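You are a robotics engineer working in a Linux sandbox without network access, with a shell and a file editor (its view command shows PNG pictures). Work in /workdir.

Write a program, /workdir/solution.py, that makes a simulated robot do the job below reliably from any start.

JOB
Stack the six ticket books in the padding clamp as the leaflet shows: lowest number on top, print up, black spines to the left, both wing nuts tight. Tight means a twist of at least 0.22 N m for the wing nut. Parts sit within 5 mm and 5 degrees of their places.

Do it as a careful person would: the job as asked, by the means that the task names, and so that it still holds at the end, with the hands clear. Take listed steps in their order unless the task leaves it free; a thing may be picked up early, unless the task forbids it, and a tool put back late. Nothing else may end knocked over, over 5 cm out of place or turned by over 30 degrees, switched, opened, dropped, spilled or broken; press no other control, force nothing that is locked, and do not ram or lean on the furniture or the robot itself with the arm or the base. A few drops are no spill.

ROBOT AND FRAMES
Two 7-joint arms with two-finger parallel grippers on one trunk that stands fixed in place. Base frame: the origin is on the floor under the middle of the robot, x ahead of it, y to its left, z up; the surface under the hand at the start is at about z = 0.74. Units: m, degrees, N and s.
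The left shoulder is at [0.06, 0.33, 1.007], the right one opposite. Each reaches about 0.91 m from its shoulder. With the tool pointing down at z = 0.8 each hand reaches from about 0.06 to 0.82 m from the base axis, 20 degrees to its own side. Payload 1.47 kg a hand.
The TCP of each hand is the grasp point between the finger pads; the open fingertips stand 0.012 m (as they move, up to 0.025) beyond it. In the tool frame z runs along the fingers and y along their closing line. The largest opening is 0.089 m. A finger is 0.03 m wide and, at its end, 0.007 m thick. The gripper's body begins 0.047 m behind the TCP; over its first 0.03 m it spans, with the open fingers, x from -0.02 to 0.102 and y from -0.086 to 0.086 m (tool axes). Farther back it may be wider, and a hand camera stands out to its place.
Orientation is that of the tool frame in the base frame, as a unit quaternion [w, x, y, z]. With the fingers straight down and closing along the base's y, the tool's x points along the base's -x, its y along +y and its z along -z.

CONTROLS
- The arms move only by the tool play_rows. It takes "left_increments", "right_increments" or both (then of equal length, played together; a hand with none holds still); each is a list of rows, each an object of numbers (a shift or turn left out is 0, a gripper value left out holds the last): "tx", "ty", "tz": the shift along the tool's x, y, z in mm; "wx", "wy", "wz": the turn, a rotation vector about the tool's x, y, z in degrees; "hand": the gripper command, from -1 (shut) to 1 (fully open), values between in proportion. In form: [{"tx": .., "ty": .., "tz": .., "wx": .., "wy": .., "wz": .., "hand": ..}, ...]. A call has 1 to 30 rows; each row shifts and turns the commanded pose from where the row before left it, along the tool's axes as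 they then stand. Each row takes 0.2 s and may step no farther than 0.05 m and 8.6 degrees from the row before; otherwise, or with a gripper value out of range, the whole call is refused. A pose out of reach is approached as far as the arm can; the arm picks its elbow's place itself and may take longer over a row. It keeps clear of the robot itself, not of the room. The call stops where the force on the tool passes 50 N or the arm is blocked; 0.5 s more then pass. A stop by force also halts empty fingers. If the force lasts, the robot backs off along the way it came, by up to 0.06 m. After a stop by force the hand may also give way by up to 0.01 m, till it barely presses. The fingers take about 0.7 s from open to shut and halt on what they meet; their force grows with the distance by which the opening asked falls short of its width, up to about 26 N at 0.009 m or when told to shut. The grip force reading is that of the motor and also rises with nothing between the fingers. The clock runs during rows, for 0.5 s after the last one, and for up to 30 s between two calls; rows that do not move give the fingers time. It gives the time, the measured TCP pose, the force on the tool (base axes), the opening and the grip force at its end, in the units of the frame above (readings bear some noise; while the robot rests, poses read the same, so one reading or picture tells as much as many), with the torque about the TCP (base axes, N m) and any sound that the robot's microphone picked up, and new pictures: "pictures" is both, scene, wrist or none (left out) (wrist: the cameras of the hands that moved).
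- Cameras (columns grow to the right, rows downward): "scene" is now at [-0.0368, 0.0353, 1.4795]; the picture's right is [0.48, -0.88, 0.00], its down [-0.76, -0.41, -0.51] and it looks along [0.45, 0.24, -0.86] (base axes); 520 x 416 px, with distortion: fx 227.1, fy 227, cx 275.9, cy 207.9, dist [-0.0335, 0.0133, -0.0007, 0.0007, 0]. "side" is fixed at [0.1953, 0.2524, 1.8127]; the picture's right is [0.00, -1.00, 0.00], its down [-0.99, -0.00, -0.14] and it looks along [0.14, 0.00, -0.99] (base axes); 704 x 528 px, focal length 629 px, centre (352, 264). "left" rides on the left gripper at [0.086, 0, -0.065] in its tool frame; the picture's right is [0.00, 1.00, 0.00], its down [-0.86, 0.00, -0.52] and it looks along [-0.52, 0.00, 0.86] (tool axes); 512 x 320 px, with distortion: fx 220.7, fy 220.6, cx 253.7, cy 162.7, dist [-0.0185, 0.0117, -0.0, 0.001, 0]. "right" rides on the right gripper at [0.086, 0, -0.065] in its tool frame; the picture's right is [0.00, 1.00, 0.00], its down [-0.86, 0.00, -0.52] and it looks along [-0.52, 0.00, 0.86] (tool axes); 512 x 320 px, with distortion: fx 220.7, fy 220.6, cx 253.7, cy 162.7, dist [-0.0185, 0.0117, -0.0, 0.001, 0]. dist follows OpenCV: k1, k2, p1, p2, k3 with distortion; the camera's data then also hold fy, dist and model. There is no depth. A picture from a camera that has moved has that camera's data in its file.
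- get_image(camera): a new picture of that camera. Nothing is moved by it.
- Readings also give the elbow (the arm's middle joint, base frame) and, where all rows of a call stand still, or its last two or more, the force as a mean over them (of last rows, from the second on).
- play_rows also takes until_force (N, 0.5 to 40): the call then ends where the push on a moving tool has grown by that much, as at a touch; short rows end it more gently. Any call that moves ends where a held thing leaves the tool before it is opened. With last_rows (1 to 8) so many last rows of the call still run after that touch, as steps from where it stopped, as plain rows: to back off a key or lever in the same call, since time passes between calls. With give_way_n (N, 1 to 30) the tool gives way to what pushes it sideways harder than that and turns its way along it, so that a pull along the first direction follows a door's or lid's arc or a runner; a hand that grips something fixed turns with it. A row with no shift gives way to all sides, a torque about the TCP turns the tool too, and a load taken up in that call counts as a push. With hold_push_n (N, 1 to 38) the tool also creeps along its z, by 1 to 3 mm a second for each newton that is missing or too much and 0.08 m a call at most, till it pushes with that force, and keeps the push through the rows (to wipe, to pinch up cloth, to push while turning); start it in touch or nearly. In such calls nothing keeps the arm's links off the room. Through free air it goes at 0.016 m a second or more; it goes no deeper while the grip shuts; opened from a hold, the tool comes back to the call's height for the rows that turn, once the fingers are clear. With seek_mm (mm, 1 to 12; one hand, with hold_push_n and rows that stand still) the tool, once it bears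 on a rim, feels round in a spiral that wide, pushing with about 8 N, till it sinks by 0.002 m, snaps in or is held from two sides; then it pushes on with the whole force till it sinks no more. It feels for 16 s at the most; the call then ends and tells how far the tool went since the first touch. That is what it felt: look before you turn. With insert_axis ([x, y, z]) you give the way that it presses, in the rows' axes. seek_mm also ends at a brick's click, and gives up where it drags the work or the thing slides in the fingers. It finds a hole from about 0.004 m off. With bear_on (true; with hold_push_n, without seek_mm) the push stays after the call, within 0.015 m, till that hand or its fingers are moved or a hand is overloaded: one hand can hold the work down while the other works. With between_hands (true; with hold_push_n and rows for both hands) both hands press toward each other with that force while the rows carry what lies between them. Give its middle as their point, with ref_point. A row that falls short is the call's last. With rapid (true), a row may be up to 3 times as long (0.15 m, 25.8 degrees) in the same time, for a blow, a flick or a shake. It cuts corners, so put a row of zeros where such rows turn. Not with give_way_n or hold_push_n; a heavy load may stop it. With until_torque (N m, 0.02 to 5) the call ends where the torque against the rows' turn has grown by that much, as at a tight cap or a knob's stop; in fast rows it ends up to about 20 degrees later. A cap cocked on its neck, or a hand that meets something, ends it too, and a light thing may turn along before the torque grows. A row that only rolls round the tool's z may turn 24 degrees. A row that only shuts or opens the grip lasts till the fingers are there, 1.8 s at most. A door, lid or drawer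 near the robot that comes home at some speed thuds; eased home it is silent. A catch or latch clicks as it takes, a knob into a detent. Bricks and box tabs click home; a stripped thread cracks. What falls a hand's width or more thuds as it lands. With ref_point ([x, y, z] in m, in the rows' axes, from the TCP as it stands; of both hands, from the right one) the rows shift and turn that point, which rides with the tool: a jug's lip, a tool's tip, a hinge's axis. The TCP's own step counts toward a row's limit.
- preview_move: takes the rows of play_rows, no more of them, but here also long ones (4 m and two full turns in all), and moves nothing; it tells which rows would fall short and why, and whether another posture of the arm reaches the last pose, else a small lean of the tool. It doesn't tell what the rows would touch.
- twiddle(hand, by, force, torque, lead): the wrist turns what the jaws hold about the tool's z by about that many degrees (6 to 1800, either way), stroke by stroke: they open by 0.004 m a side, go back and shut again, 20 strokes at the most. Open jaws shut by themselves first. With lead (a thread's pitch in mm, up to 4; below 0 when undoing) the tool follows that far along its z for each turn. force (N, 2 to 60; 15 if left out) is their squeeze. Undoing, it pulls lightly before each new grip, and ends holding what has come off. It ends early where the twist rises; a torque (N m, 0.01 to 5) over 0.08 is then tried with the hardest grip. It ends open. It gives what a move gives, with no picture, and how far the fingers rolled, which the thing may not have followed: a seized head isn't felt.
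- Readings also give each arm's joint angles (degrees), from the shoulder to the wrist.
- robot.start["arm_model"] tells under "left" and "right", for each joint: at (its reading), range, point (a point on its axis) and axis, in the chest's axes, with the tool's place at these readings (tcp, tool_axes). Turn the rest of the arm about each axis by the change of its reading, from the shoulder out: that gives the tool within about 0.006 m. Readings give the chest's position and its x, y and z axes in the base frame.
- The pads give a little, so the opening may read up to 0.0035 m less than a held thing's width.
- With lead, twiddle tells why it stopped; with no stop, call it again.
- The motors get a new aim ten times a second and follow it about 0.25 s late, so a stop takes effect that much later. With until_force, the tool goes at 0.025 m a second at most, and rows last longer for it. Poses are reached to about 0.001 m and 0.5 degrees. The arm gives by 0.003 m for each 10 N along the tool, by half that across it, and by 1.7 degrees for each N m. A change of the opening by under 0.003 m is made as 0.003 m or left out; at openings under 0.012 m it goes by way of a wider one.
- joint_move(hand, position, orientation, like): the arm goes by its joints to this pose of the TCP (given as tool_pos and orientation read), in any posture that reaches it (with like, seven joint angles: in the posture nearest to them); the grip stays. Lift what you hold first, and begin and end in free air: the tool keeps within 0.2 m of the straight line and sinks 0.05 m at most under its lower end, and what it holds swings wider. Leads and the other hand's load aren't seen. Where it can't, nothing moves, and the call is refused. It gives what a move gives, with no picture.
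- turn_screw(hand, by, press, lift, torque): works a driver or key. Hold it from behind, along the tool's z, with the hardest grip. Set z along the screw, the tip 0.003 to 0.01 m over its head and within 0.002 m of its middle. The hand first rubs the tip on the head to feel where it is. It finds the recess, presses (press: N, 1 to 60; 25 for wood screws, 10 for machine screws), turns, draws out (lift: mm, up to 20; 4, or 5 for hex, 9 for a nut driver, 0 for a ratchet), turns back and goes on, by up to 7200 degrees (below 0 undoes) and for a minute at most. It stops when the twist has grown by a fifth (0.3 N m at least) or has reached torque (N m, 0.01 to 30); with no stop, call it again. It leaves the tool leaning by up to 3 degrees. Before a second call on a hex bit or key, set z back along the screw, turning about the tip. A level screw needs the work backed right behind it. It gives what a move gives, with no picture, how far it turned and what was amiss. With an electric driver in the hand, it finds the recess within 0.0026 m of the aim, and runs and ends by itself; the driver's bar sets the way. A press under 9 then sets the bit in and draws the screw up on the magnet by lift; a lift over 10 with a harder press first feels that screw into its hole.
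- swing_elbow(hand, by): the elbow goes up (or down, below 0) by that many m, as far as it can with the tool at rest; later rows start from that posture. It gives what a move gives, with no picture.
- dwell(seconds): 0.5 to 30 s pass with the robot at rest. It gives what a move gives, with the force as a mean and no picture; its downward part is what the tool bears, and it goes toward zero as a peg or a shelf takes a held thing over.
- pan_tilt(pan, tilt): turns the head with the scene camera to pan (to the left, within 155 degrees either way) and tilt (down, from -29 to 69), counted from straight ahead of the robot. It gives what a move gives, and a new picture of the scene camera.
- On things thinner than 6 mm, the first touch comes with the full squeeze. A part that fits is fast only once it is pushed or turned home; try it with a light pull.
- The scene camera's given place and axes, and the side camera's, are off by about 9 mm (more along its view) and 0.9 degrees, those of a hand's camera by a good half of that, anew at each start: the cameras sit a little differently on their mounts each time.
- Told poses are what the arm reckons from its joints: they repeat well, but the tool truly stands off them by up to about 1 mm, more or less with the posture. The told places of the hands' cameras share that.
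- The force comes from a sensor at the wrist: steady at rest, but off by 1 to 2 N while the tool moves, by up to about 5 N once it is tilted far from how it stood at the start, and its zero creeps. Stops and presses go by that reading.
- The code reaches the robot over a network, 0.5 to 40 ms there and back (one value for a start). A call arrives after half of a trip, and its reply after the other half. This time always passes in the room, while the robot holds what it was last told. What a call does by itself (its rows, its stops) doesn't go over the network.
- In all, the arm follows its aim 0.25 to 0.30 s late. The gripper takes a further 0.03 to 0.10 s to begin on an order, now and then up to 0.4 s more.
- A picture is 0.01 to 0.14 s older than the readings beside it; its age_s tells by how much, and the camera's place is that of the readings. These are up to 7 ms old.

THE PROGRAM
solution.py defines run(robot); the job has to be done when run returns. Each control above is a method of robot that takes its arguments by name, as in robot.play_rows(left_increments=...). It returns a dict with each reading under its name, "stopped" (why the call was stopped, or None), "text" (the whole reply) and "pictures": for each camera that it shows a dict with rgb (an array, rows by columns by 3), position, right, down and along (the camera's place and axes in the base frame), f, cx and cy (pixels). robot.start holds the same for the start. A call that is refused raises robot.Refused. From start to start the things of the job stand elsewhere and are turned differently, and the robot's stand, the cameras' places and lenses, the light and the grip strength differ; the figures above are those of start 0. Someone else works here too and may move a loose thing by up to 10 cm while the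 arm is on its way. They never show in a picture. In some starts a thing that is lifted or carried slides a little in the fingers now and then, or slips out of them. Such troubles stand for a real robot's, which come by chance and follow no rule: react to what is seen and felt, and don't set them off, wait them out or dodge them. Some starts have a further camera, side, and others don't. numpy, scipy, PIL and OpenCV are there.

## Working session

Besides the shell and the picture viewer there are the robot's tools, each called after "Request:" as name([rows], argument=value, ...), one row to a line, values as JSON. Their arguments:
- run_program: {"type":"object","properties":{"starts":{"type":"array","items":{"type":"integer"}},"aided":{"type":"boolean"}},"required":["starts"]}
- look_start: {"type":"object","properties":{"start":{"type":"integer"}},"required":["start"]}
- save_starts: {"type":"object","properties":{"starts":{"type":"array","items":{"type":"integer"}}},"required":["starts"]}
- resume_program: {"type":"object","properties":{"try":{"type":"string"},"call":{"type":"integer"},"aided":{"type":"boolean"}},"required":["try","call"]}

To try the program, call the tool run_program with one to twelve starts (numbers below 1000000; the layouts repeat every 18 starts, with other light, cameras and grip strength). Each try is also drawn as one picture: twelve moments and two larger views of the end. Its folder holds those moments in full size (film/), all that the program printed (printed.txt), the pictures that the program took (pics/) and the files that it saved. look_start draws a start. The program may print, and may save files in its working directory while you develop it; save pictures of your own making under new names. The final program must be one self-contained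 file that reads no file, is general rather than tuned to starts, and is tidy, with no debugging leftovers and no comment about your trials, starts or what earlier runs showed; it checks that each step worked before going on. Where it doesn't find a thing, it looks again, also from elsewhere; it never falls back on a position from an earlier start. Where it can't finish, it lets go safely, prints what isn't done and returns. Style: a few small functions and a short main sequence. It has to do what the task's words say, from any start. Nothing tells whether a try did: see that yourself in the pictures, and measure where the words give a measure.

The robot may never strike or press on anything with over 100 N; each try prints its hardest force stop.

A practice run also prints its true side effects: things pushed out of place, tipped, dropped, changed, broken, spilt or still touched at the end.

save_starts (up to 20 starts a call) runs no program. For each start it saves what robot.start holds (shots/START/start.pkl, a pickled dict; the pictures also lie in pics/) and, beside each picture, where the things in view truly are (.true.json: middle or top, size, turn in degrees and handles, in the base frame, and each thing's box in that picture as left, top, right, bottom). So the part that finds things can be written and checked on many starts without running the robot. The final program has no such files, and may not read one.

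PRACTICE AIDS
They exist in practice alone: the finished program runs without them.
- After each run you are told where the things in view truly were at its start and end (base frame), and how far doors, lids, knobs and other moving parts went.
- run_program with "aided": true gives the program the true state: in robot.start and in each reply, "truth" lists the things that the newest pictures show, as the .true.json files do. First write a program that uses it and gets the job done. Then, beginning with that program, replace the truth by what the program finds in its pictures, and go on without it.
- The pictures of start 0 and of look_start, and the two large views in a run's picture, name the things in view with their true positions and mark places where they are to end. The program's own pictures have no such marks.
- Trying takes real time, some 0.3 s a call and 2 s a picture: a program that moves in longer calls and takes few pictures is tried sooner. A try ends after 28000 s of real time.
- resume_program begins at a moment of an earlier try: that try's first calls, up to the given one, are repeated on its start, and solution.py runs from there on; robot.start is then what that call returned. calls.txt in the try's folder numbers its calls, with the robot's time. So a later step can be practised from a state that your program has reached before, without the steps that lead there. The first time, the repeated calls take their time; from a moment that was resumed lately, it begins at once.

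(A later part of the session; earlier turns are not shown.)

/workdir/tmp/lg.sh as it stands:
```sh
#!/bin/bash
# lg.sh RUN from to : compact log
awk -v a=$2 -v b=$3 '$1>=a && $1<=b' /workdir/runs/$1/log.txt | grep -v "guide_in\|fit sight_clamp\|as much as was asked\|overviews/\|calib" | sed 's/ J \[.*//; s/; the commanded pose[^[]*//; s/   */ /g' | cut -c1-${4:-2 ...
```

Request:
run_program(starts=[68,69,73,74,75,76,77,78,79,80,81,82], aided=true)

```text
start 68: the program ran to its end; ended at 1239 s after 710 calls; force stops 0; side effects: none; picture: runs/037_start68/film.png
truly, at the start (base frame, m): corner guide middle [0.623, -0.003, 0.819], turned -90.0 degrees; corner guide middle [0.623, -0.073, 0.819], turned -90.0 degrees; orange ticket book middle [0.359, 0.318, 0.76], turned -91.0 degrees; blue ticket book middle [0.472, -0.05, 0.76], turned -90.0 degrees; green ticket book middle [0.551, 0.43, 0.76], turned -90.0 degrees; pink ticket book middle [0.472, 0.43, 0.76], turned -90.0 degrees; yellow ticket book middle [0.394, -0.05, 0.76], turned -90.0 degrees; white ticket book middle [0.63, 0.43, 0.76], turned -90.0 degrees; pressing board middle [0.55, -0.039, 0.758], turned 95.0 degrees; pressing board middle [0.577, 0.234, 0.758], turned -91.0 degrees; top bar middle [0.631, 0.19, 0.758], turned -90.0 degrees; steel collar middle [0.611, 0.567, 0.756], turned 172.0 degrees; steel collar middle [0.362, 0.087, 0.756], turned -69.0 degrees; wing nut middle [0.398, 0.452, 0.763], turned 35.0 degrees; wing nut middle [0.551, -0.172, 0.763], turned -43.0 degrees; padding clamp base middle [0.467, 0.19, 0.839], turned -90.0 degrees
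truly, at the end (base frame, m): corner guide middle [0.488, 0.125, 0.824], turned -90.0 degrees; corner guide middle [0.488, 0.255, 0.823], turned 0.0 degrees; orange ticket book middle [0.466, 0.19, 0.794], turned -91.0 degrees; blue ticket book middle [0.466, 0.19, 0.81], turned -91.0 degrees; green ticket book middle [0.466, 0.19, 0.825], turned -90.0 degrees; pink ticket book middle [0.466, 0.19, 0.841], turned -90.0 degrees; yellow ticket book middle [0.466, 0.19, 0.857], turned -90.0 degrees; white ticket book middle [0.466, 0.19, 0.873], turned -90.0 degrees; pressing board middle [0.467, 0.19, 0.78], turned 89.0 degrees; pressing board middle [0.467, 0.19, 0.887], turned -90.0 degrees; top bar middle [0.466, 0.191, 0.899], turned 90.0 degrees; steel collar middle [0.466, 0.298, 0.908], turned 77.0 degrees; steel collar middle [0.466, 0.083, 0.91], turned -57.0 degrees; wing nut middle [0.467, 0.082, 0.925], turned 130.0 degrees; wing nut middle [0.467, 0.298, 0.922], turned -90.0 degrees
[708] The books are stacked in the clamp and both wing nuts are tight.
sim 1238s calls 710 views 134 real 1499s cpu 62s

start 69: the program ran to its end; ended at 1334 s after 744 calls; force stops 0; side effects: none; picture: runs/037_start69/film.png
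truly, at the start (base frame, m): corner guide middle [0.573, -0.002, 0.819], turned -90.0 degrees; corner guide middle [0.573, -0.072, 0.819], turned -90.0 degrees; orange ticket book middle [0.344, 0.43, 0.76], turned -90.0 degrees; blue ticket book middle [0.422, -0.05, 0.76], turned -90.0 degrees; green ticket book middle [0.501, 0.43, 0.76], turned -90.0 degrees; pink ticket book middle [0.422, 0.43, 0.76], turned -90.0 degrees; yellow ticket book middle [0.344, -0.05, 0.76], turned -90.0 degrees; white ticket book middle [0.58, 0.43, 0.76], turned -90.0 degrees; pressing board middle [0.501, -0.05, 0.758], turned -90.0 degrees; pressing board middle [0.52, 0.19, 0.758], turned -90.0 degrees; top bar middle [0.581, 0.19, 0.758], turned -90.0 degrees; steel collar middle [0.578, 0.545, 0.756], turned 100.0 degrees; steel collar middle [0.496, -0.191, 0.756], turned 44.0 degrees; wing nut middle [0.471, 0.589, 0.751], turned -10.0 degrees; wing nut middle [0.362, -0.156, 0.763], turned -153.0 degrees; padding clamp base middle [0.417, 0.19, 0.839], turned -90.0 degrees
truly, at the end (base frame, m): corner guide middle [0.437, 0.125, 0.823], turned -90.0 degrees; corner guide middle [0.437, 0.255, 0.823], turned 0.0 degrees; orange ticket book middle [0.415, 0.19, 0.794], turned -91.0 degrees; blue ticket book middle [0.415, 0.19, 0.81], turned -91.0 degrees; green ticket book middle [0.417, 0.189, 0.826], turned -90.0 degrees; pink ticket book middle [0.416, 0.191, 0.842], turned -90.0 degrees; yellow ticket book middle [0.416, 0.19, 0.858], turned -90.0 degrees; white ticket book middle [0.415, 0.191, 0.874], turned -90.0 degrees; pressing board middle [0.415, 0.19, 0.78], turned -91.0 degrees; pressing board middle [0.415, 0.191, 0.888], turned 90.0 degrees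; top bar middle [0.417, 0.191, 0.9], turned 90.0 degrees; steel collar middle [0.417, 0.298, 0.91], turned -169.0 degrees; steel collar middle [0.417, 0.082, 0.91], turned 8.0 degrees; wing nut middle [0.471, 0.589, 0.751], turned -10.0 degrees; wing nut middle [0.417, 0.082, 0.93], turned -62.0 degrees
[149] Trouble with the ticket book: it is not where it was.
[168] Trouble with the ticket book: something is in the fingers' way.
[532] Trouble with the wing nut: something is in the fingers' way.
[555] Trouble with the wing nut: something is in the fingers' way.
[577] Trouble with the wing nut: something is in the fingers' way.
[598] Trouble with the wing nut: something is in the fingers' way.
[636] Trouble with the wing nut: something is in the fingers' way.
[675] Trouble with the wing nut: something is in the fingers' way.
[707] Trouble with the wing nut: something is in the fingers' way.
[738] Trouble with the wing nut: something is in the fingers' way.
[740] Stopped: the wing nut could not be put in its place. Not done: wing nut, tightening the nuts.
sim 1334s calls 744 views 161 real 1167s cpu 112s

start 73: the program ran to its end; ended at 1360 s after 738 calls; force stops 0; side effects: none; picture: runs/037_start73/film.png
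truly, at the start (base frame, m): corner guide middle [0.573, -0.052, 0.819], turned -90.0 degrees; corner guide middle [0.573, -0.122, 0.819], turned -90.0 degrees; orange ticket book middle [0.344, 0.38, 0.76], turned -90.0 degrees; blue ticket book middle [0.423, -0.087, 0.76], turned -86.0 degrees; green ticket book middle [0.501, 0.38, 0.76], turned -90.0 degrees; pink ticket book middle [0.422, 0.38, 0.76], turned -90.0 degrees; yellow ticket book middle [0.344, -0.1, 0.76], turned -90.0 degrees; white ticket book middle [0.58, 0.38, 0.76], turned -90.0 degrees; pressing board middle [0.501, -0.1, 0.758], turned -90.0 degrees; pressing board middle [0.52, 0.14, 0.758], turned -90.0 degrees; top bar middle [0.581, 0.14, 0.758], turned -90.0 degrees; steel collar middle [0.507, 0.479, 0.756], turned -148.0 degrees; steel collar middle [0.556, -0.182, 0.756], turned -179.0 degrees; wing nut middle [0.372, 0.5, 0.763], turned 35.0 degrees; wing nut middle [0.455, -0.225, 0.763], turned -164.0 degrees; padding clamp base middle [0.417, 0.14, 0.839], turned -90.0 degrees
truly, at the end (base frame, m): corner guide middle [0.438, 0.205, 0.823], turned 1.0 degrees; corner guide middle [0.437, 0.075, 0.823], turned -89.0 degrees; orange ticket book middle [0.415, 0.14, 0.793], turned -90.0 degrees; blue ticket book middle [0.414, 0.14, 0.809], turned -91.0 degrees; green ticket book middle [0.415, 0.139, 0.825], turned -90.0 degrees; pink ticket book middle [0.417, 0.14, 0.84], turned -90.0 degrees; yellow ticket book middle [0.417, 0.14, 0.856], turned -90.0 degrees; white ticket book middle [0.416, 0.141, 0.872], turned -90.0 degrees; pressing board middle [0.414, 0.139, 0.78], turned -91.0 degrees; pressing board middle [0.417, 0.141, 0.886], turned 90.0 degrees;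 top bar middle [0.417, 0.141, 0.898], turned 90.0 degrees; steel collar middle [0.417, 0.248, 0.908], turned 176.0 degrees; steel collar middle [0.417, 0.033, 0.908], turned 158.0 degrees; wing nut middle [0.417, 0.248, 0.923], turned -23.0 degrees; wing nut middle [0.416, 0.032, 0.923], turned -131.0 degrees
[736] The books are stacked in the clamp and both wing nuts are tight.
sim 1360s calls 738 views 152 real 1552s cpu 65s

start 74: the program ran to its end; ended at 1366 s after 727 calls; force stops 0; side effects: none; picture: runs/037_start74/film.png
truly, at the start (base frame, m): corner guide middle [0.523, -0.052, 0.819], turned -90.0 degrees; corner guide middle [0.523, -0.122, 0.819], turned -90.0 degrees; orange ticket book middle [0.267, 0.474, 0.76], turned 82.0 degrees; blue ticket book middle [0.372, -0.1, 0.76], turned -90.0 degrees; green ticket book middle [0.451, 0.38, 0.76], turned -90.0 degrees; pink ticket book middle [0.372, 0.38, 0.76], turned -90.0 degrees; yellow ticket book middle [0.294, -0.1, 0.76], turned -90.0 degrees; white ticket book middle [0.544, 0.443, 0.76], turned 95.0 degrees; pressing board middle [0.451, -0.1, 0.758], turned -90.0 degrees; pressing board middle [0.47, 0.14, 0.758], turned -90.0 degrees; top bar middle [0.531, 0.14, 0.758], turned -90.0 degrees; steel collar middle [0.267, 0.235, 0.756], turned 24.0 degrees; steel collar middle [0.575, -0.18, 0.751], turned -57.0 degrees; wing nut middle [0.352, 0.498, 0.763], turned 0.0 degrees; wing nut middle [0.323, -0.241, 0.763], turned 44.0 degrees; padding clamp base middle [0.367, 0.14, 0.839], turned -90.0 degrees
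truly, at the end (base frame, m): corner guide middle [0.387, 0.074, 0.824], turned -88.0 degrees; corner guide middle [0.387, 0.204, 0.823], turned -1.0 degrees; orange ticket book middle [0.365, 0.139, 0.793], turned -91.0 degrees; blue ticket book middle [0.364, 0.139, 0.809], turned -91.0 degrees; green ticket book middle [0.365, 0.138, 0.825], turned -90.0 degrees; pink ticket book middle [0.365, 0.138, 0.84], turned -90.0 degrees; yellow ticket book middle [0.366, 0.139, 0.856], turned -90.0 degrees; white ticket book middle [0.365, 0.138, 0.872], turned -90.0 degrees; pressing board middle [0.364, 0.139, 0.78], turned -91.0 degrees; pressing board middle [0.366, 0.137, 0.886], turned 90.0 degrees; top bar middle [0.366, 0.139, 0.898], turned -90.0 degrees; steel collar middle [0.366, 0.031, 0.908], turned 13.0 degrees; steel collar middle [0.366, 0.247, 0.908], turned 161.0 degrees; wing nut middle [0.366, 0.032, 0.923], turned -63.0 degrees; wing nut middle [0.367, 0.248, 0.923], turned -98.0 degrees
[725] The books are stacked in the clamp and both wing nuts are tight.
sim 1366s calls 727 views 139 real 1533s cpu 68s

start 75: the program ran to its end; ended at 2035 s after 1155 calls; force stops 0; side effects: none; picture: runs/037_start75/film.png
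truly, at the start (base frame, m): corner guide middle [0.573, -0.002, 0.819], turned -90.0 degrees; corner guide middle [0.573, -0.072, 0.819], turned -90.0 degrees; orange ticket book middle [0.344, 0.43, 0.76], turned -90.0 degrees; blue ticket book middle [0.422, -0.05, 0.76], turned -90.0 degrees; green ticket book middle [0.501, 0.43, 0.76], turned -90.0 degrees; pink ticket book middle [0.422, 0.43, 0.76], turned -90.0 degrees; yellow ticket book middle [0.344, -0.05, 0.76], turned -90.0 degrees; white ticket book middle [0.58, 0.43, 0.76], turned -90.0 degrees; pressing board middle [0.501, -0.05, 0.758], turned -90.0 degrees; pressing board middle [0.52, 0.19, 0.758], turned -90.0 degrees; top bar middle [0.581, 0.19, 0.758], turned -90.0 degrees; steel collar middle [0.306, 0.585, 0.752], turned -139.0 degrees; steel collar middle [0.507, -0.206, 0.751], turned 38.0 degrees; wing nut middle [0.462, 0.6, 0.749], turned 178.0 degrees; wing nut middle [0.464, -0.156, 0.763], turned -85.0 degrees; padding clamp base middle [0.417, 0.19, 0.839], turned -90.0 degrees
truly, at the end (base frame, m): corner guide middle [0.438, 0.125, 0.823], turned -89.0 degrees; corner guide middle [0.438, 0.255, 0.823], turned 0.0 degrees; orange ticket book middle [0.415, 0.19, 0.793], turned -91.0 degrees; blue ticket book middle [0.415, 0.19, 0.809], turned -92.0 degrees; green ticket book middle [0.417, 0.191, 0.824], turned -90.0 degrees; pink ticket book middle [0.418, 0.189, 0.84], turned -90.0 degrees; yellow ticket book middle [0.417, 0.191, 0.856], turned -90.0 degrees; white ticket book middle [0.417, 0.191, 0.872], turned -90.0 degrees; pressing board middle [0.416, 0.189, 0.78], turned -91.0 degrees; pressing board middle [0.417, 0.19, 0.886], turned 90.0 degrees;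 top bar middle [0.418, 0.19, 0.898], turned 90.0 degrees; steel collar middle [0.417, 0.082, 0.908], turned -114.0 degrees; steel collar middle [0.417, 0.298, 0.908], turned 14.0 degrees; wing nut middle [0.417, 0.298, 0.923], turned 0.0 degrees; wing nut middle [0.417, 0.082, 0.922], turned -66.0 degrees
[512] Trouble with the wing nut: the fingers missed it.
[1154] The books are stacked in the clamp and both wing nuts are tight.
sim 2035s calls 1155 views 207 real 2062s cpu 134s

start 76: the program ran to its end; ended at 1730 s after 969 calls; force stops 0; side effects: none; picture: runs/037_start76/film.png
truly, at the start (base frame, m): corner guide middle [0.623, -0.102, 0.819], turned -90.0 degrees; corner guide middle [0.623, -0.172, 0.819], turned -90.0 degrees; orange ticket book middle [0.394, 0.33, 0.76], turned -90.0 degrees; blue ticket book middle [0.472, -0.15, 0.76], turned -90.0 degrees; green ticket book middle [0.551, 0.33, 0.76], turned -90.0 degrees; pink ticket book middle [0.472, 0.33, 0.76], turned -90.0 degrees; yellow ticket book middle [0.394, -0.15, 0.76], turned -90.0 degrees; white ticket book middle [0.671, 0.419, 0.759], turned 2.0 degrees; pressing board middle [0.551, -0.15, 0.758], turned -90.0 degrees; pressing board middle [0.57, 0.09, 0.758], turned -90.0 degrees; top bar middle [0.631, 0.09, 0.758], turned -90.0 degrees; steel collar middle [0.536, 0.486, 0.751], turned 69.0 degrees; steel collar middle [0.588, -0.306, 0.751], turned -107.0 degrees; wing nut middle [0.466, 0.498, 0.749], turned 160.0 degrees; wing nut middle [0.452, -0.268, 0.763], turned 0.0 degrees; padding clamp base middle [0.467, 0.09, 0.839], turned -90.0 degrees
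truly, at the end (base frame, m): corner guide middle [0.487, 0.156, 0.823], turned -2.0 degrees; corner guide middle [0.487, 0.025, 0.823], turned -90.0 degrees; orange ticket book middle [0.465, 0.09, 0.793], turned -90.0 degrees; blue ticket book middle [0.463, 0.09, 0.809], turned -89.0 degrees; green ticket book middle [0.465, 0.091, 0.825], turned -90.0 degrees; pink ticket book middle [0.465, 0.09, 0.84], turned -90.0 degrees; yellow ticket book middle [0.465, 0.089, 0.856], turned -90.0 degrees; white ticket book middle [0.464, 0.091, 0.872], turned -90.0 degrees; pressing board middle [0.465, 0.09, 0.78], turned -88.0 degrees; pressing board middle [0.464, 0.09, 0.886], turned 90.0 degrees; top bar middle [0.466, 0.09, 0.898], turned 90.0 degrees; steel collar middle [0.466, 0.198, 0.908], turned -157.0 degrees; steel collar middle [0.466, -0.018, 0.908], turned 60.0 degrees; wing nut middle [0.467, 0.198, 0.922], turned -105.0 degrees; wing nut middle [0.467, -0.018, 0.923], turned 58.0 degrees; letter tray middle [0.08, 0.842, 0.892], turned 0.0 degrees
[243] Trouble with the ticket book: the left arm was stopped: stopped in row 5 (left hand): the held thing left the tool; the commanded pose is now the meas
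[518] Trouble with the wing nut: the fingers missed it.
[967] The books are stacked in the clamp and both wing nuts are tight.
sim 1730s calls 969 views 173 real 1839s cpu 93s

start 77: the program ran to its end; ended at 1357 s after 773 calls; force stops 0; side effects: none; picture: runs/037_start77/film.png
truly, at the start (base frame, m): corner guide middle [0.573, 0.047, 0.819], turned -90.0 degrees; corner guide middle [0.573, -0.023, 0.819], turned -90.0 degrees; orange ticket book middle [0.344, 0.48, 0.76], turned -90.0 degrees; blue ticket book middle [0.422, 0.0, 0.76], turned -90.0 degrees; green ticket book middle [0.501, 0.48, 0.76], turned -90.0 degrees; pink ticket book middle [0.422, 0.48, 0.76], turned -90.0 degrees; yellow ticket book middle [0.344, 0.0, 0.76], turned -90.0 degrees; white ticket book middle [0.58, 0.48, 0.76], turned -90.0 degrees; pressing board middle [0.501, 0.0, 0.758], turned -90.0 degrees; pressing board middle [0.52, 0.24, 0.758], turned -90.0 degrees; top bar middle [0.581, 0.24, 0.758], turned -90.0 degrees; steel collar middle [0.457, 0.586, 0.756], turned -25.0 degrees; steel collar middle [0.562, -0.145, 0.756], turned 159.0 degrees; wing nut middle [0.402, 0.598, 0.763], turned 0.0 degrees; wing nut middle [0.419, -0.093, 0.763], turned -178.0 degrees; padding clamp base middle [0.417, 0.24, 0.839], turned -90.0 degrees
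truly, at the end (base frame, m): corner guide middle [0.438, 0.175, 0.823], turned -90.0 degrees; corner guide middle [0.438, 0.305, 0.823], turned 0.0 degrees; orange ticket book middle [0.415, 0.24, 0.793], turned -92.0 degrees; blue ticket book middle [0.415, 0.24, 0.809], turned -91.0 degrees; green ticket book middle [0.415, 0.241, 0.825], turned -90.0 degrees; pink ticket book middle [0.415, 0.24, 0.84], turned -90.0 degrees; yellow ticket book middle [0.415, 0.24, 0.856], turned -90.0 degrees; white ticket book middle [0.415, 0.24, 0.872], turned -90.0 degrees; pressing board middle [0.415, 0.24, 0.78], turned -91.0 degrees; pressing board middle [0.415, 0.241, 0.886], turned 90.0 degrees; top bar middle [0.416, 0.24, 0.898], turned 90.0 degrees; steel collar middle [0.416, 0.348, 0.908], turned -1.0 degrees; steel collar middle [0.416, 0.132, 0.908], turned -179.0 degrees; wing nut middle [0.417, 0.348, 0.923], turned -90.0 degrees; wing nut middle [0.417, 0.132, 0.923], turned -119.0 degrees; padding clamp base middle [0.417, 0.24, 0.839], turned -90.0 degrees
[144] Trouble with the ticket book: the left arm was stopped: stopped in row 6 (left hand): the held thing left the tool; the commanded pose is now the meas
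[771] The books are stacked in the clamp and both wing nuts are tight.
sim 1357s calls 773 views 147 real 1549s cpu 66s

start 78: the program ran to its end; ended at 1436 s after 824 calls; force stops 0; side effects: none; picture: runs/037_start78/film.png
truly, at the start (base frame, m): corner guide middle [0.523, -0.002, 0.819], turned -90.0 degrees; corner guide middle [0.523, -0.072, 0.819], turned -90.0 degrees; orange ticket book middle [0.291, 0.406, 0.76], turned -94.0 degrees; blue ticket book middle [0.372, -0.05, 0.76], turned -90.0 degrees; green ticket book middle [0.451, 0.43, 0.76], turned -90.0 degrees; pink ticket book middle [0.372, 0.43, 0.76], turned -90.0 degrees; yellow ticket book middle [0.294, -0.05, 0.76], turned -90.0 degrees; white ticket book middle [0.571, 0.51, 0.759], turned 177.0 degrees; pressing board middle [0.451, -0.05, 0.758], turned -90.0 degrees; pressing board middle [0.47, 0.19, 0.758], turned -90.0 degrees; top bar middle [0.531, 0.19, 0.758], turned -90.0 degrees; steel collar middle [0.52, 0.387, 0.756], turned 120.0 degrees; steel collar middle [0.546, -0.142, 0.756], turned -18.0 degrees; wing nut middle [0.322, 0.568, 0.763], turned -34.0 degrees; wing nut middle [0.352, -0.168, 0.763], turned 0.0 degrees; padding clamp base middle [0.367, 0.19, 0.839], turned -90.0 degrees
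truly, at the end (base frame, m): corner guide middle [0.388, 0.125, 0.823], turned -90.0 degrees; corner guide middle [0.389, 0.255, 0.824], turned 0.0 degrees; orange ticket book middle [0.366, 0.191, 0.793], turned -92.0 degrees; blue ticket book middle [0.365, 0.19, 0.809], turned -92.0 degrees; green ticket book middle [0.367, 0.191, 0.825], turned -91.0 degrees; pink ticket book middle [0.368, 0.191, 0.84], turned -91.0 degrees; yellow ticket book middle [0.368, 0.191, 0.856], turned -90.0 degrees; white ticket book middle [0.367, 0.19, 0.872], turned -91.0 degrees; pressing board middle [0.366, 0.19, 0.78], turned -91.0 degrees; pressing board middle [0.368, 0.19, 0.886], turned 90.0 degrees; top bar middle [0.368, 0.191, 0.898], turned -90.0 degrees; steel collar middle [0.367, 0.299, 0.908], turned 79.0 degrees; steel collar middle [0.367, 0.083, 0.908], turned -38.0 degrees; wing nut middle [0.366, 0.082, 0.923], turned -128.0 degrees; wing nut middle [0.367, 0.298, 0.923], turned -33.0 degrees; padding clamp base middle [0.367, 0.19, 0.839], turned -90.0 degrees
[242] Trouble with the ticket book: the left arm was stopped: stopped in row 5 (left hand): the held thing left the tool; the commanded pose is now the meas
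[821] The books are stacked in the clamp and both wing nuts are tight.
sim 1436s calls 824 views 154 real 1613s cpu 68s

start 79: the program ran to its end; ended at 1467 s after 851 calls; force stops 0; side effects: none; picture: runs/037_start79/film.png
truly, at the start (base frame, m): corner guide middle [0.522, 0.048, 0.819], turned -90.0 degrees; corner guide middle [0.523, -0.022, 0.819], turned -90.0 degrees; orange ticket book middle [0.282, 0.541, 0.76], turned -83.0 degrees; blue ticket book middle [0.372, 0.0, 0.76], turned -90.0 degrees; green ticket book middle [0.451, 0.48, 0.76], turned -90.0 degrees; pink ticket book middle [0.372, 0.48, 0.76], turned -90.0 degrees; yellow ticket book middle [0.294, 0.0, 0.76], turned -90.0 degrees; white ticket book middle [0.53, 0.48, 0.76], turned -90.0 degrees; pressing board middle [0.451, 0.0, 0.758], turned -90.0 degrees; pressing board middle [0.47, 0.24, 0.758], turned -90.0 degrees; top bar middle [0.531, 0.24, 0.758], turned -90.0 degrees; steel collar middle [0.472, 0.617, 0.756], turned 23.0 degrees; steel collar middle [0.258, 0.114, 0.756], turned -13.0 degrees; wing nut middle [0.364, 0.64, 0.756], turned 116.0 degrees; wing nut middle [0.352, -0.118, 0.763], turned 0.0 degrees; padding clamp base middle [0.367, 0.24, 0.839], turned -90.0 degrees
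truly, at the end (base frame, m): corner guide middle [0.388, 0.175, 0.823], turned -90.0 degrees; corner guide middle [0.388, 0.305, 0.823], turned 1.0 degrees; orange ticket book middle [0.365, 0.24, 0.793], turned -88.0 degrees; blue ticket book middle [0.365, 0.24, 0.809], turned -92.0 degrees; green ticket book middle [0.365, 0.24, 0.825], turned -90.0 degrees; pink ticket book middle [0.364, 0.24, 0.84], turned -90.0 degrees; yellow ticket book middle [0.364, 0.241, 0.856], turned -90.0 degrees; white ticket book middle [0.365, 0.24, 0.872], turned -90.0 degrees; pressing board middle [0.366, 0.24, 0.78], turned 91.0 degrees; pressing board middle [0.364, 0.239, 0.886], turned 90.0 degrees; top bar middle [0.366, 0.24, 0.898], turned -90.0 degrees; steel collar middle [0.366, 0.348, 0.908], turned -85.0 degrees; steel collar middle [0.366, 0.131, 0.908], turned 87.0 degrees; wing nut middle [0.367, 0.348, 0.923], turned 97.0 degrees; wing nut middle [0.367, 0.132, 0.923], turned 60.0 degrees; padding clamp base middle [0.367, 0.24, 0.839], turned -90.0 degrees
[262] Trouble with the ticket book: the left arm was stopped: stopped in row 4 (left hand): the held thing left the tool; the commanded pose is now the meas
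[849] The books are stacked in the clamp and both wing nuts are tight.
sim 1467s calls 851 views 159 real 1575s cpu 71s

start 80: the program ran to its end; ended at 1356 s after 746 calls; force stops 0; side effects: none; picture: runs/037_start80/film.png
truly, at the start (base frame, m): corner guide middle [0.522, 0.048, 0.819], turned -90.0 degrees; corner guide middle [0.523, -0.022, 0.819], turned -90.0 degrees; orange ticket book middle [0.294, 0.48, 0.76], turned -90.0 degrees; blue ticket book middle [0.372, 0.0, 0.76], turned -90.0 degrees; green ticket book middle [0.451, 0.48, 0.76], turned -90.0 degrees; pink ticket book middle [0.372, 0.48, 0.76], turned -90.0 degrees; yellow ticket book middle [0.294, 0.0, 0.76], turned -90.0 degrees; white ticket book middle [0.53, 0.48, 0.76], turned -90.0 degrees; pressing board middle [0.451, 0.0, 0.758], turned -90.0 degrees; pressing board middle [0.47, 0.24, 0.758], turned -90.0 degrees; top bar middle [0.531, 0.24, 0.758], turned -90.0 degrees; steel collar middle [0.267, 0.601, 0.756], turned -173.0 degrees; steel collar middle [0.522, -0.134, 0.756], turned -93.0 degrees; wing nut middle [0.352, 0.598, 0.763], turned 0.0 degrees; wing nut middle [0.463, -0.129, 0.763], turned 167.0 degrees; padding leaflet middle [0.732, 0.221, 0.873], turned -78.0 degrees
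truly, at the end (base frame, m): corner guide middle [0.388, 0.175, 0.823], turned -90.0 degrees; corner guide middle [0.388, 0.305, 0.823], turned 0.0 degrees; orange ticket book middle [0.365, 0.24, 0.793], turned -91.0 degrees; blue ticket book middle [0.365, 0.239, 0.809], turned -90.0 degrees; green ticket book middle [0.366, 0.239, 0.825], turned -90.0 degrees; pink ticket book middle [0.365, 0.239, 0.84], turned -90.0 degrees; yellow ticket book middle [0.365, 0.24, 0.856], turned -90.0 degrees; white ticket book middle [0.365, 0.24, 0.872], turned -90.0 degrees; pressing board middle [0.365, 0.241, 0.78], turned 91.0 degrees; pressing board middle [0.365, 0.24, 0.886], turned 90.0 degrees; top bar middle [0.366, 0.24, 0.898], turned -90.0 degrees; steel collar middle [0.366, 0.348, 0.908], turned 121.0 degrees; steel collar middle [0.366, 0.132, 0.908], turned -26.0 degrees; wing nut middle [0.367, 0.132, 0.923], turned -61.0 degrees; wing nut middle [0.367, 0.348, 0.923], turned 37.0 degrees; padding clamp base middle [0.367, 0.24, 0.839], turned -90.0 degrees
[745] The books are stacked in the clamp and both wing nuts are tight.
sim 1356s calls 746 views 147 real 1465s cpu 63s

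start 81: the program ran to its end; ended at 1435 s after 801 calls; force stops 0; side effects: none; picture: runs/037_start81/film.png
truly, at the start (base frame, m): corner guide middle [0.573, -0.003, 0.819], turned -90.0 degrees; corner guide middle [0.573, -0.073, 0.819], turned -90.0 degrees; orange ticket book middle [0.344, 0.43, 0.76], turned -90.0 degrees; blue ticket book middle [0.422, -0.05, 0.76], turned -90.0 degrees; green ticket book middle [0.501, 0.43, 0.76], turned -90.0 degrees; pink ticket book middle [0.422, 0.43, 0.76], turned -90.0 degrees; yellow ticket book middle [0.344, -0.05, 0.76], turned -90.0 degrees; white ticket book middle [0.58, 0.43, 0.76], turned -90.0 degrees; pressing board middle [0.501, -0.05, 0.758], turned -90.0 degrees; pressing board middle [0.52, 0.19, 0.758], turned -90.0 degrees; top bar middle [0.581, 0.19, 0.758], turned -90.0 degrees; steel collar middle [0.347, 0.586, 0.752], turned -19.0 degrees; steel collar middle [0.58, -0.166, 0.756], turned 81.0 degrees; wing nut middle [0.433, 0.566, 0.763], turned 146.0 degrees; wing nut middle [0.406, -0.198, 0.763], turned 161.0 degrees; padding clamp base middle [0.417, 0.19, 0.839], turned -90.0 degrees
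truly, at the end (base frame, m): corner guide middle [0.436, 0.124, 0.823], turned -90.0 degrees; corner guide middle [0.438, 0.255, 0.823], turned 0.0 degrees; orange ticket book middle [0.415, 0.189, 0.793], turned -92.0 degrees; blue ticket book middle [0.415, 0.19, 0.809], turned -92.0 degrees; green ticket book middle [0.416, 0.189, 0.824], turned -91.0 degrees; pink ticket book middle [0.416, 0.189, 0.84], turned -91.0 degrees; yellow ticket book middle [0.416, 0.189, 0.856], turned -91.0 degrees; white ticket book middle [0.416, 0.189, 0.872], turned -91.0 degrees; pressing board middle [0.416, 0.189, 0.78], turned -91.0 degrees; pressing board middle [0.416, 0.189, 0.886], turned 89.0 degrees; top bar middle [0.417, 0.189, 0.898], turned 90.0 degrees; steel collar middle [0.417, 0.298, 0.908], turned -131.0 degrees; steel collar middle [0.416, 0.081, 0.908], turned 119.0 degrees; wing nut middle [0.416, 0.081, 0.922], turned -47.0 degrees; wing nut middle [0.417, 0.297, 0.923], turned -138.0 degrees
[231] Trouble with the ticket book: it is not where it was.
[800] The books are stacked in the clamp and both wing nuts are tight.
sim 1435s calls 801 views 155 real 1640s cpu 71s

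start 82: the program ran to its end; ended at 1901 s after 1037 calls; force stops 0; side effects: none; picture: runs/037_start82/film.png
truly, at the start (base frame, m): corner guide middle [0.623, -0.003, 0.819], turned -90.0 degrees; corner guide middle [0.623, -0.073, 0.819], turned -90.0 degrees; orange ticket book middle [0.394, 0.43, 0.76], turned -90.0 degrees; blue ticket book middle [0.472, -0.05, 0.76], turned -90.0 degrees; green ticket book middle [0.551, 0.43, 0.76], turned -90.0 degrees; pink ticket book middle [0.472, 0.43, 0.76], turned -90.0 degrees; yellow ticket book middle [0.394, -0.05, 0.76], turned -90.0 degrees; white ticket book middle [0.63, 0.43, 0.76], turned -90.0 degrees; pressing board middle [0.585, -0.158, 0.758], turned 155.0 degrees; pressing board middle [0.57, 0.19, 0.758], turned -90.0 degrees; top bar middle [0.631, 0.19, 0.758], turned -90.0 degrees; steel collar middle [0.598, 0.587, 0.751], turned -115.0 degrees; steel collar middle [0.674, -0.069, 0.751], turned 21.0 degrees; wing nut middle [0.473, 0.597, 0.749], turned 163.0 degrees; wing nut middle [0.464, -0.213, 0.753], turned 119.0 degrees; padding clamp base middle [0.467, 0.19, 0.839], turned -90.0 degrees
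truly, at the end (base frame, m): corner guide middle [0.487, 0.256, 0.823], turned -1.0 degrees; corner guide middle [0.488, 0.126, 0.823], turned -89.0 degrees; orange ticket book middle [0.465, 0.19, 0.793], turned -91.0 degrees; blue ticket book middle [0.465, 0.191, 0.809], turned -92.0 degrees; green ticket book middle [0.465, 0.19, 0.825], turned -90.0 degrees; pink ticket book middle [0.465, 0.191, 0.84], turned -90.0 degrees; yellow ticket book middle [0.465, 0.19, 0.856], turned -89.0 degrees; white ticket book middle [0.465, 0.191, 0.872], turned -90.0 degrees; pressing board middle [0.466, 0.191, 0.78], turned -89.0 degrees; pressing board middle [0.465, 0.19, 0.886], turned -90.0 degrees; top bar middle [0.466, 0.19, 0.898], turned 90.0 degrees; steel collar middle [0.467, 0.082, 0.908], turned 110.0 degrees; steel collar middle [0.465, 0.298, 0.908], turned -28.0 degrees; wing nut middle [0.466, 0.298, 0.923], turned 50.0 degrees; wing nut middle [0.467, 0.082, 0.923], turned 85.0 degrees
[69] Trouble with the corner guide: it doesn't sit in its place.
[168] Trouble with the pressing board: it has slid in the fingers.
[360] Trouble with the ticket book: the left arm was stopped: stopped in row 7 (left hand): the held thing left the tool; the commanded pose is now the meas
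[475] Trouble with the collar: the left arm was stopped: stopped in row 4 (left hand): the held thing left the tool; the commanded pose is now the measured 
[541] Trouble with the collar: the fingers missed it.
[671] Trouble with the wing nut: it doesn't sit in its place.
[1036] The books are stacked in the clamp and both wing nuts are tight.
sim 1901s calls 1037 views 207 real 1908s cpu 121s
```

```bash
cd /workdir; sh tmp/lg.sh 037_start69 505 745 200 | grep -v "view \|swing"; echo ---; sh tmp/lg.sh 035_start69 455 520 200 | grep -v "view \|swing"
```

```text
 505 885.4 TRUTH wing(416 84 969 -60 0)
 506 885.4 in hand [-0.2 -0.3 0.2] [ 0. 1.1 -0. ] 0.66
 508 888.8 feel left 7.3 [422.1 73.4 951.3] F [-0.3, -0.1, -0.5]
 509 892.1 STOP left stopped in row 3 (left hand): it sank and bears again, or is held from two sides[0.422, 0.0722, 0.9454] F [0.9, -0.3, -1.1] w 0.018
 509 892.1 seek [0.422, 0.0722, 0.9454] ["left joints allow a turn about the tool's z of: [140.0, -250.0]", 'the left tool went since the first touch: [-0.0004, -0.0012, -0.0058]', 'stopped in row 3 (
 511 894.6 TRUTH wing(417 82 930 -62 0)
 512 894.6 fit check (416.7 81.8 920.0 y-61.7 t0.0) 0.78
 512 894.6 fit check (416.7 81.8 920.0 y-61.7 t0.0) 0.77
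 526 917.8 attitude wing nut (470.8 589.2 739.6 y-9.9 t1.2) 0.72
 526 917.8 items wing(469.0 590.0 752.0 y0.0 t0.0)
 527 917.8 plan wing nut left cost 1.43 at (470.8 588.9 739.6 y-9.9 t0.0) tool (468.9 578.1 766.7 y80.1 t180.0) w0.04 -> ASIDE
 530 927.0 fit take (470.8 589.1 739.8 y-9.8 t1.1) 0.71
 530 927.0 fit fit_level (470.6 588.8 750.3 y0.3 t0.0) 0.72
 532 931.7 feel left 7.1 [469.1 577.6 774. ] F [-0.7, -0.5, 0.0]
 532 931.7 PRINT Trouble with the wing nut: something is in the fingers' way.
 537 940.5 TRUTH corner(437 255 823 0 0)
 548 959.3 attitude wing nut (471.1 589.0 739.6 y-9.6 t1.9) 0.70
 548 959.3 items wing(469.0 590.0 752.0 y0.0 t0.0)
 549 959.3 plan wing nut left cost 1.49 at (470.7 588.9 739.6 y-9.6 t0.0) tool (468.2 574.0 767.8 y-99.6 t150.0) w0.04 -> ASIDE
 553 972.1 fit take (470.7 589.1 739.9 y-10.1 t0.9) 0.67
 553 972.1 fit fit_level (470.8 589.1 750.4 y-0.4 t0.0) 0.61
 555 976.1 feel left 12.0 [467.2 568.6 778.7] F [-0.5, -0.3, -0.5]
 555 976.1 PRINT Trouble with the wing nut: something is in the fingers' way.
 571 1003.0 attitude wing nut (470.8 589.2 740.6 y170.3 t0.7) 0.73
 571 1003.0 items wing(469.0 590.0 752.0 y0.0 t0.0)
 572 1003.0 plan wing nut left cost 1.51 at (470.8 589.1 740.6 y170.3 t0.0) tool (468.3 574.8 767.8 y80.3 t150.0) w0.04 -> ASIDE
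 575 1013.0 fit take (470.9 589.2 740.6 y170.2 t1.1) 0.74
 575 1013.0 fit fit_level (470.9 588.9 751.0 y-0.1 t0.0) 0.82
 577 1016.9 feel left 12.2 [467.6 568.6 778.4] F [-0.2, -0.5, -0.9]
 577 1016.9 PRINT Trouble with the wing nut: something is in the fingers' way.
 592 1041.6 attitude wing nut (470.9 589.2 740.1 y-9.9 t1.2) 0.74
 592 1041.6 items wing(472.0 587.0 752.0 y0.0 t0.0)
 593 1041.6 plan wing nut left cost 1.40 at (470.8 589.1 740.1 y-9.8 t0.0) tool (472.6 599.9 767.2 y80.2 t180.0) w0.04 -> ASIDE
 596 1051.0 fit take (470.8 589.3 740.1 y-9.7 t1.0) 0.73
 596 1051.0 fit fit_level (470.8 589.0 750.6 y0.3 t0.0) 0.73
 598 1055.7 feel left 6.7 [473. 600. 773.9] F [-1.2, 0.0, 0.9]
 598 1055.7 PRINT Trouble with the wing nut: something is in the fingers' way.
 629 1111.4 attitude wing nut (470.9 589.0 740.0 y170.5 t0.9) 0.73
 629 1111.4 items wing(469.0 587.0 752.0 y0.0 t0.0)
 630 1111.4 plan wing nut left cost 1.46 at (470.8 588.9 740.0 y170.5 t0.0) tool (469.0 578.1 767.1 y-99.5 t180.0) w0.04 -> ASIDE
 634 1123.7 fit take (470.9 589.0 739.9 y170.4 t0.6) 0.71
 634 1123.7 fit fit_level (470.9 588.8 750.4 y0.2 t0.0) 0.67
 636 1128.3 feel left 6.9 [469. 577.9 773.9] F [0.1, -0.3, -0.3]
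 636 1128.3 PRINT Trouble with the wing nut: something is in the fingers' way.
 668 1185.4 attitude wing nut (470.8 589.1 740.2 y-10.0 t0.8) 0.71
 668 1185.4 items wing(469.0 587.0 752.0 y0.0 t0.0)
 669 1185.4 plan wing nut left cost 1.65 at (470.7 588.9 740.2 y-10.0 t0.0) tool (471.9 595.8 767.3 y-100.0 t180.0) w0.04 -> ASIDE
 673 1197.7 fit take (470.7 589.0 740.1 y-9.9 t0.5) 0.70
 673 1197.7 fit fit_level (470.6 588.9 750.6 y0.2 t0.0) 0.67
 675 1202.3 feel left 6.5 [472.8 596.6 773.7] F [-0.2, -1.0, 0.3]
 675 1202.3 PRINT Trouble with the wing nut: something is in the fingers' way.
 700 1247.4 attitude wing nut (470.7 589.0 739.8 y-9.7 t0.9) 0.74
 700 1247.4 items wing(469.0 587.0 752.0 y0.0 t0.0)
 701 1247.4 plan wing nut left cost 1.49 at (470.7 588.8 739.8 y-9.7 t0.0) tool (468.2 574.1 767.8 y-99.7 t150.0) w0.04 -> ASIDE
 705 1260.0 fit take (470.7 589.0 739.8 y-9.7 t0.8) 0.69
 705 1260.0 fit fit_level (471.0 588.8 750.3 y-0.5 t0.0) 0.59
 707 1264.1 feel left 11.9 [468.5 568.7 778.5] F [0.4, -0.8, -0.6]
 707 1264.1 PRINT Trouble with the wing nut: something is in the fingers' way.
 731 1307.7 attitude wing nut (470.9 589.1 740.3 y170.2 t1.0) 0.72
 731 1307.7 items wing(469.0 587.0 752.0 y0.0 t0.0)
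 732 1307.7 plan wing nut left cost 1.50 at (470.8 588.9 740.3 y170.2 t0.0) tool (468.3 574.4 767.8 y-99.8 t150.0) w0.04 -> ASIDE
 736 1320.3 fit take (470.9 589.0 740.0 y170.2 t0.8) 0.68
 736 1320.3 fit fit_level (471.0 588.6 750.5 y-0.4 t0.0) 0.60
 738 1324.2 feel left 12.8 [467.5 566.6 778.3] F [0.6, -0.9, -0.2]
 738 1324.2 PRINT Trouble with the wing nut: something is in the fingers' way.
 740 1327.0 PRINT Stopped: the wing nut could not be put in its place. Not done: wing nut, tightening the nuts.
---
 455 851.9 fit check (416.9 298.8 906.0 y-120.1 t0.0) 0.82
 455 851.9 fit check (416.9 298.8 906.0 y-120.1 t0.0) 0.82
 455 851.9 STEP wing nut 
 469 878.1 attitude wing nut (470.6 589.4 740.3 y-10.2 t1.4) 0.69
 469 878.1 items wing(469.0 590.0 752.0 y0.0 t0.0) wing(367.0 -157.0 752.0 y0.0 t0.0)
 470 878.1 plan wing nut left cost 1.42 at (470.6 589.1 740.3 y-10.2 t0.0) tool (468.7 578.3 767.4 y79.8 t180.0) w0.04 -> ASIDE
 473 891.5 fit take (470.8 589.3 740.4 y-9.9 t1.4) 0.70
 473 891.5 fit fit_level (470.8 588.9 750.9 y0.1 t0.0) 0.71
 475 896.4 feel left 6.4 [468.6 578. 773.9] F [-0.5, -0.2, -0.1]
 475 896.4 PRINT Trouble with the wing nut: something is in the fingers' way.
 491 923.5 attitude wing nut (470.5 589.5 739.7 y-10.6 t1.4) 0.69
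 491 923.5 items wing(472.0 590.0 752.0 y0.0 t0.0) wing(367.0 -157.0 752.0 y0.0 t0.0)
 492 923.5 plan wing nut left cost 1.45 at (470.6 589.2 739.7 y-10.6 t0.0) tool (473.2 603.3 766.5 y79.4 t165.0) w0.04 -> ASIDE
 495 937.5 fit take (470.3 589.4 740.0 y-10.0 t1.6) 0.65
 495 937.5 fit fit_level (469.9 589.0 750.5 y0.3 t0.0) 0.70
 497 942.5 feel left 3.1 [472.8 604.1 769.7] F [-1.2, -0.2, 0.4]
 498 944.3 grip 0.04 F [-0.2, -0.4, 3.2]
 503 959.0 feel left 2.9 [364.6 -22.5 783.6] F [-0.4, -0.3, -0.4]
 509 968.2 TRUTH wing(365 -8 763 179 0)
 520 985.7 attitude wing nut (362.0 -156.0 751.7 y-153.4 t0.5) 0.67
 520 985.7 items wing(367.0 -157.0 752.0 y0.0 t0.0)
```

```bash
cd /workdir && sh tmp/lg.sh 037_start75 470 900 180 | grep "plan\|PRINT\|attitude\|grip\|STEP\|TRUTH\|feel"; grep -l UNWOUND runs/037*/log.txt; N=7 python tmp/t61.py "037*" | cut -c1-260
```

```text
 475 842.8 feel left 0.2 [382.8 -41.6 776.6] F [0.0, -0.5, 0.3]
 476 843.8 grip 0.0241 F [0.8, -1.2, 2.5]
 479 850.7 TRUTH steel(416 298 962 13 0)
 482 855.1 feel left 14.1 [427.4 301.6 943.1] F [1.2, -0.4, -0.4]
 483 856.5 TRUTH steel(416 298 965 14 1)
 486 860.5 feel left 16.7 [427.5 301. 945.8] F [0.8, -0.3, -0.1]
 487 861.8 TRUTH steel(416 299 965 13 1)
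 490 868.7 feel left 2.4 [427.2 301.1 931.5] F [0.8, -0.2, 0.0]
 492 871.2 TRUTH steel(416 298 910 14 0)
 493 871.2 STEP wing nut 
 505 892.5 attitude wing nut (462.2 588.8 748.1 y178.8 t87.6) 0.55
 506 892.5 plan wing nut left cost 2.49 at (462.2 588.8 748.1 y178.8 t87.6) tool (462.5 611.7 763.4 y88.8 t180.0) w0.04 -> ASIDE
 511 907.1 feel left -0.1 [463.6 614.5 766.3] F [0.1, -0.2, 0.3]
 512 908.3 grip 0.0221 F [-4.1, -0.2, 12.6]
 512 908.3 PRINT Trouble with the wing nut: the fingers missed it.
 516 916.6 TRUTH wing(485 595 749 153 90)
 527 933.5 attitude wing nut (482.6 584.5 755.9 y-28.2 t110.4) 0.58
 528 933.5 plan wing nut left cost 4.52 at (482.6 584.5 755.9 y-28.2 t110.4) tool (496.1 595.0 778.4 y-28.2 t152.9) w0.012 -> ASIDE
 533 948.5 feel left -0.4 [491.9 590.5 777.6] F [0.3, -0.3, 0.5]
 534 949.5 grip 0.0123 F [0.5, -0.5, 1.1]
 538 961.2 feel left 5.4 [551.8 341. 792.7] F [0.2, -0.4, 0.4]
 544 970.2 TRUTH wing(544 344 761 -90 90)
 555 988.0 attitude wing nut (554.9 343.0 760.4 y-90.6 t89.6) 0.67
 556 988.0 plan wing nut left cost 3.47 at (554.9 343.0 760.4 y-90.6 t89.6) tool (531.9 343.2 775.4 y-0.6 t180.0) w0.04 -> ASIDE
 560 1000.5 feel left -0.0 [533. 343.6 775.5] F [0.1, -0.3, 0.3]
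 561 1002.0 grip 0.0392 F [-0.5, -0.1, 3.5]
 565 1013.7 feel left 1.0 [556.4 328.3 783.9] F [0.4, -0.5, 0.6]
 571 1023.2 TRUTH wing(559 318 760 -6 127)
 582 1041.0 attitude wing nut (560.1 325.9 765.4 y-4.3 t123.3) 0.59
 583 1041.0 plan wing nut left cost 4.17 at (560.1 325.9 765.4 y-4.3 t123.3) tool (557.5 305.7 775.4 y-94.3 t180.0) w0.04 -> ASIDE
 589 1057.4 feel left -0.7 [556.4 305.7 777.1] F [0.2, -0.1, 0.6]
 590 1058.4 grip 0.04 F [-0.7, -0.3, 2.7]
 593 1068.2 feel left 1.9 [557.4 340.4 784.5] F [0.2, 0.1, 0.1]
 598 1077.1 TRUTH wing(557 318 760 -3 127)
 609 1094.9 attitude wing nut (557.1 326.3 766.1 y176.6 t127.6) 0.60
 610 1094.9 plan wing nut left cost 3.72 at (557.1 326.3 766.1 y176.6 t127.6) tool (556.1 313.7 775.4 y-93.4 t180.0) w0.04 -> ASIDE
 616 1111.0 feel left 0.1 [555.7 315. 776.1] F [0.2, -0.3, 0.5]
 617 1112.6 grip 0.04 F [-0.2, -0.4, 2.8]
 620 1122.4 feel left 1.7 [557.3 344. 777.2] F [0.3, -0.1, 0.9]
 626 1133.5 TRUTH wing(557 319 760 0 127)
 637 1151.3 attitude wing nut (557.3 327.2 765.9 y-0.6 t127.0) 0.63
 638 1151.3 plan wing nut left cost 3.65 at (557.3 327.2 765.9 y-0.6 t127.0) tool (556.9 303.4 775.4 y-90.6 t180.0) w0.04 -> ASIDE
 643 1166.2 feel left -0.3 [557.2 304.1 775.8] F [0.2, -0.4, 0.7]
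 644 1168.0 grip 0.04 F [-0.4, -0.5, 3.1]
 647 1177.6 feel left 1.3 [557.1 336. 785.6] F [0.2, 0.0, 0.2]
 664 1205.8 attitude wing nut (557.6 327.1 766.0 y-0.8 t127.1) 0.60
 665 1205.8 plan wing nut left cost 3.70 at (557.6 327.1 766.0 y-0.8 t127.1) tool (556.9 303.3 775.4 y-90.8 t180.0) w0.04 -> ASIDE
 670 1221.2 feel left -0.3 [557.2 304.1 775.5] F [0.2, -0.3, 0.6]
 671 1222.7 grip 0.04 F [0.0, -0.1, 2.9]
 674 1232.5 feel left 1.5 [557.8 335.9 785.6] F [0.1, -0.1, 0.9]
 680 1242.9 TRUTH wing(558 319 760 0 127)
 691 1260.6 attitude wing nut (558.2 327.0 766.5 y179.9 t126.8) 0.62
 692 1260.6 plan wing nut left cost 3.41 at (558.2 327.0 766.5 y179.9 t126.8) tool (557.8 313.7 779.8 y-90.1 t150.0) w0.04 -> ASIDE
 698 1276.9 feel left -0.5 [556.7 314. 779.4] F [0.2, -0.3, 0.4]
 699 1278.4 grip 0.04 F [-0.5, 0.1, 3.4]
 703 1289.4 feel left 1.8 [556.9 353.2 777.3] F [0.2, 0.0, 0.6]
 709 1300.1 TRUTH wing(558 333 763 -2 0)
 721 1320.6 attitude wing nut (463.8 -156.0 751.4 y-85.2 t0.8) 0.76
 726 1333.5 plan wing nut right cost 0.12 at (463.8 -156.1 751.4 y-85.2 t0.0) tool (464.4 -163.1 777.6 y-85.2 t180.0) w0.018 -> (0.0 -108.0 168.0 y60.0 t0.0)
 737 1353.7 feel left -0.2 [ 464.4 -162.1 777.6] F [0.6, -0.4, 0.7]
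 738 1354.6 grip 0.0179 F [0.5, 0.0, 0.8]
 741 1361.4 TRUTH wing(416 82 970 60 0)
 744 1365.6 feel left 1.5 [419.6 87.1 945.6] F [0.4, -1.5, 1.3]
 746 1368.2 TRUTH top(417 190 900 90 0) wing(417 82 930 62 0)
 763 1396.1 attitude wing nut (558.1 332.4 751.5 y-2.4 t1.3) 0.68
 765 1396.1 plan wing nut left cost 0.05 at (558.2 332.6 751.5 y-2.4 t0.0) tool (569.2 332.1 777.7 y-2.4 t180.0) w0.018 -> (0.0 108.0 168.0 y0.0 t0.0)
 772 1412.4 feel left -0.2 [569.5 332.1 777.6] F [0.1, -0.4, 0.9]
 773 1413.6 grip 0.0179 F [0.1, -0.5, 1.0]
 775 1416.9 TRUTH wing(417 298 971 0 0)
 778 1420.5 feel left 5.0 [428. 298.2 949. ] F [-0.3, -0.2, 0.4]
 780 1423.0 TRUTH wing(417 298 930 0 0)
 781 1423.0 STEP tighten
 821 1511.3 TRUTH wing(417 298 927 74 0)
 860 1600.9 TRUTH orange(415 189 794 -91 0) white(417 190 874 -90 0) wing(417 82 926 45 0)
 883 1650.1 TRUTH wing(417 298 925 -106 0)
runs/037_start69/log.txt
runs/037_start78/log.txt
68 R30/-120/w4x6:=0.05 L27/76/w4x5:=0.05 R26/-131/w4x4:s13+29=0.37 L24/-105/w4x1:=0.09 R25/133/w3x2:s5=0.43 L23/76/w3x1:s25+17=0.55 R25/131/w3x3:s5=0.43
69
73 R25/40/w4x1:=0.01 L24/65/w4x1:=0.01 R24/-140/w3x1:=0.04 L24/-113/w3x1:=0.05 R23/40/w3x1:s29+6=0.36 L23/67/w2x1:s17+1=0.55 R23/-131/w2x1:s5+1=0.61
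74 L27/65/w4x5:=0.02 R27/34/w4x4:=0.03 L24/-116/w3x2:s27+5=0.35 R24/35/w3x2:=0.08 L23/-98/w2x1:s5=0.43 R23/36/w2x1:s19=0.4 L23/-98/w2x1:s5=0.39
75 L24/-105/w3x1:=0.0 R23/45/w2x1:s5+30=0.09 L23/66/w2x1:s9+29=0.54 R23/9/w2x1:s6+30=0.1 L23/0/w2x1:s5=0.4 R22/-38/w2x1:s6+17=0.38 L23/0/w2x1:s5=0.58
76 R24/39/w3x1:=0.06 L23/62/w3x1:s19+30=0.09 R23/-140/w2x1:s25+20=0.51 L23/-67/w2x1:s5+30=0.11 R23/58/w2x1:s5+1=0.7 L23/-101/w2x1:s5=0.4 R23/58/w2x1:s5+1=0.64
77 R25/50/w4x1:=0.04 L24/82/w4x2:=0.08 R24/-129/w3x1:=0.06 L23/82/w3x1:s20+30=0.12 R23/51/w2x1:s29=0.5 L23/-58/w2x1:s6+20=0.51 R23/-119/w2x1:s5=0.39
78 R24/-139/w3x1:=0.07 L24/-106/w3x1:=0.08 R23/41/w2x1:s29=0.49 L23/74/w2x1:s10+30=0.1 R23/-128/w2x1:s5+1=0.73 L23/6/w2x1:s6+23=0.44 R23/-128/w2x1:s5+1=0.61
79 R24/47/w3x1:=0.03 L23/-96/w3x1:s18+30=0.08 R23/-133/w2x1:s28=0.38 L23/135/w2x1:s5+30=0.11 R23/61/w2x1:s5=0.4 L23/97/w2x1:s5=0.51 R23/60/w2x1:s5=0.39
80 L24/82/w4x1:=0.05 R24/47/w3x1:=0.05 L23/-96/w3x1:=0.09 R24/-133/w3x1:=0.08 L23/75/w2x1:s5+23=0.38 R23/48/w2x1:s20=0.38 L23/37/w2x1:s5=0.38
81 L24/-106/w3x1:=0.05 R24/45/w3x1:=0.06 L24/75/w3x1:=0.09 R23/-135/w2x1:=0.08 L23/-105/w2x1:s5+26=0.51 R23/45/w2x1:s17+1=0.53 L23/-138/w2x1:s5=0.44
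82 L24/75/w4x1:=0.06 R24/-132/w3x1:=0.04 L24/-104/w3x1:=0.0 R24/49/w3x1:=0.07 L23/65/w2x1:s6=0.5 R23/-130/w2x1:s26=0.39 L23/50/w2x1:s5=0.44
```

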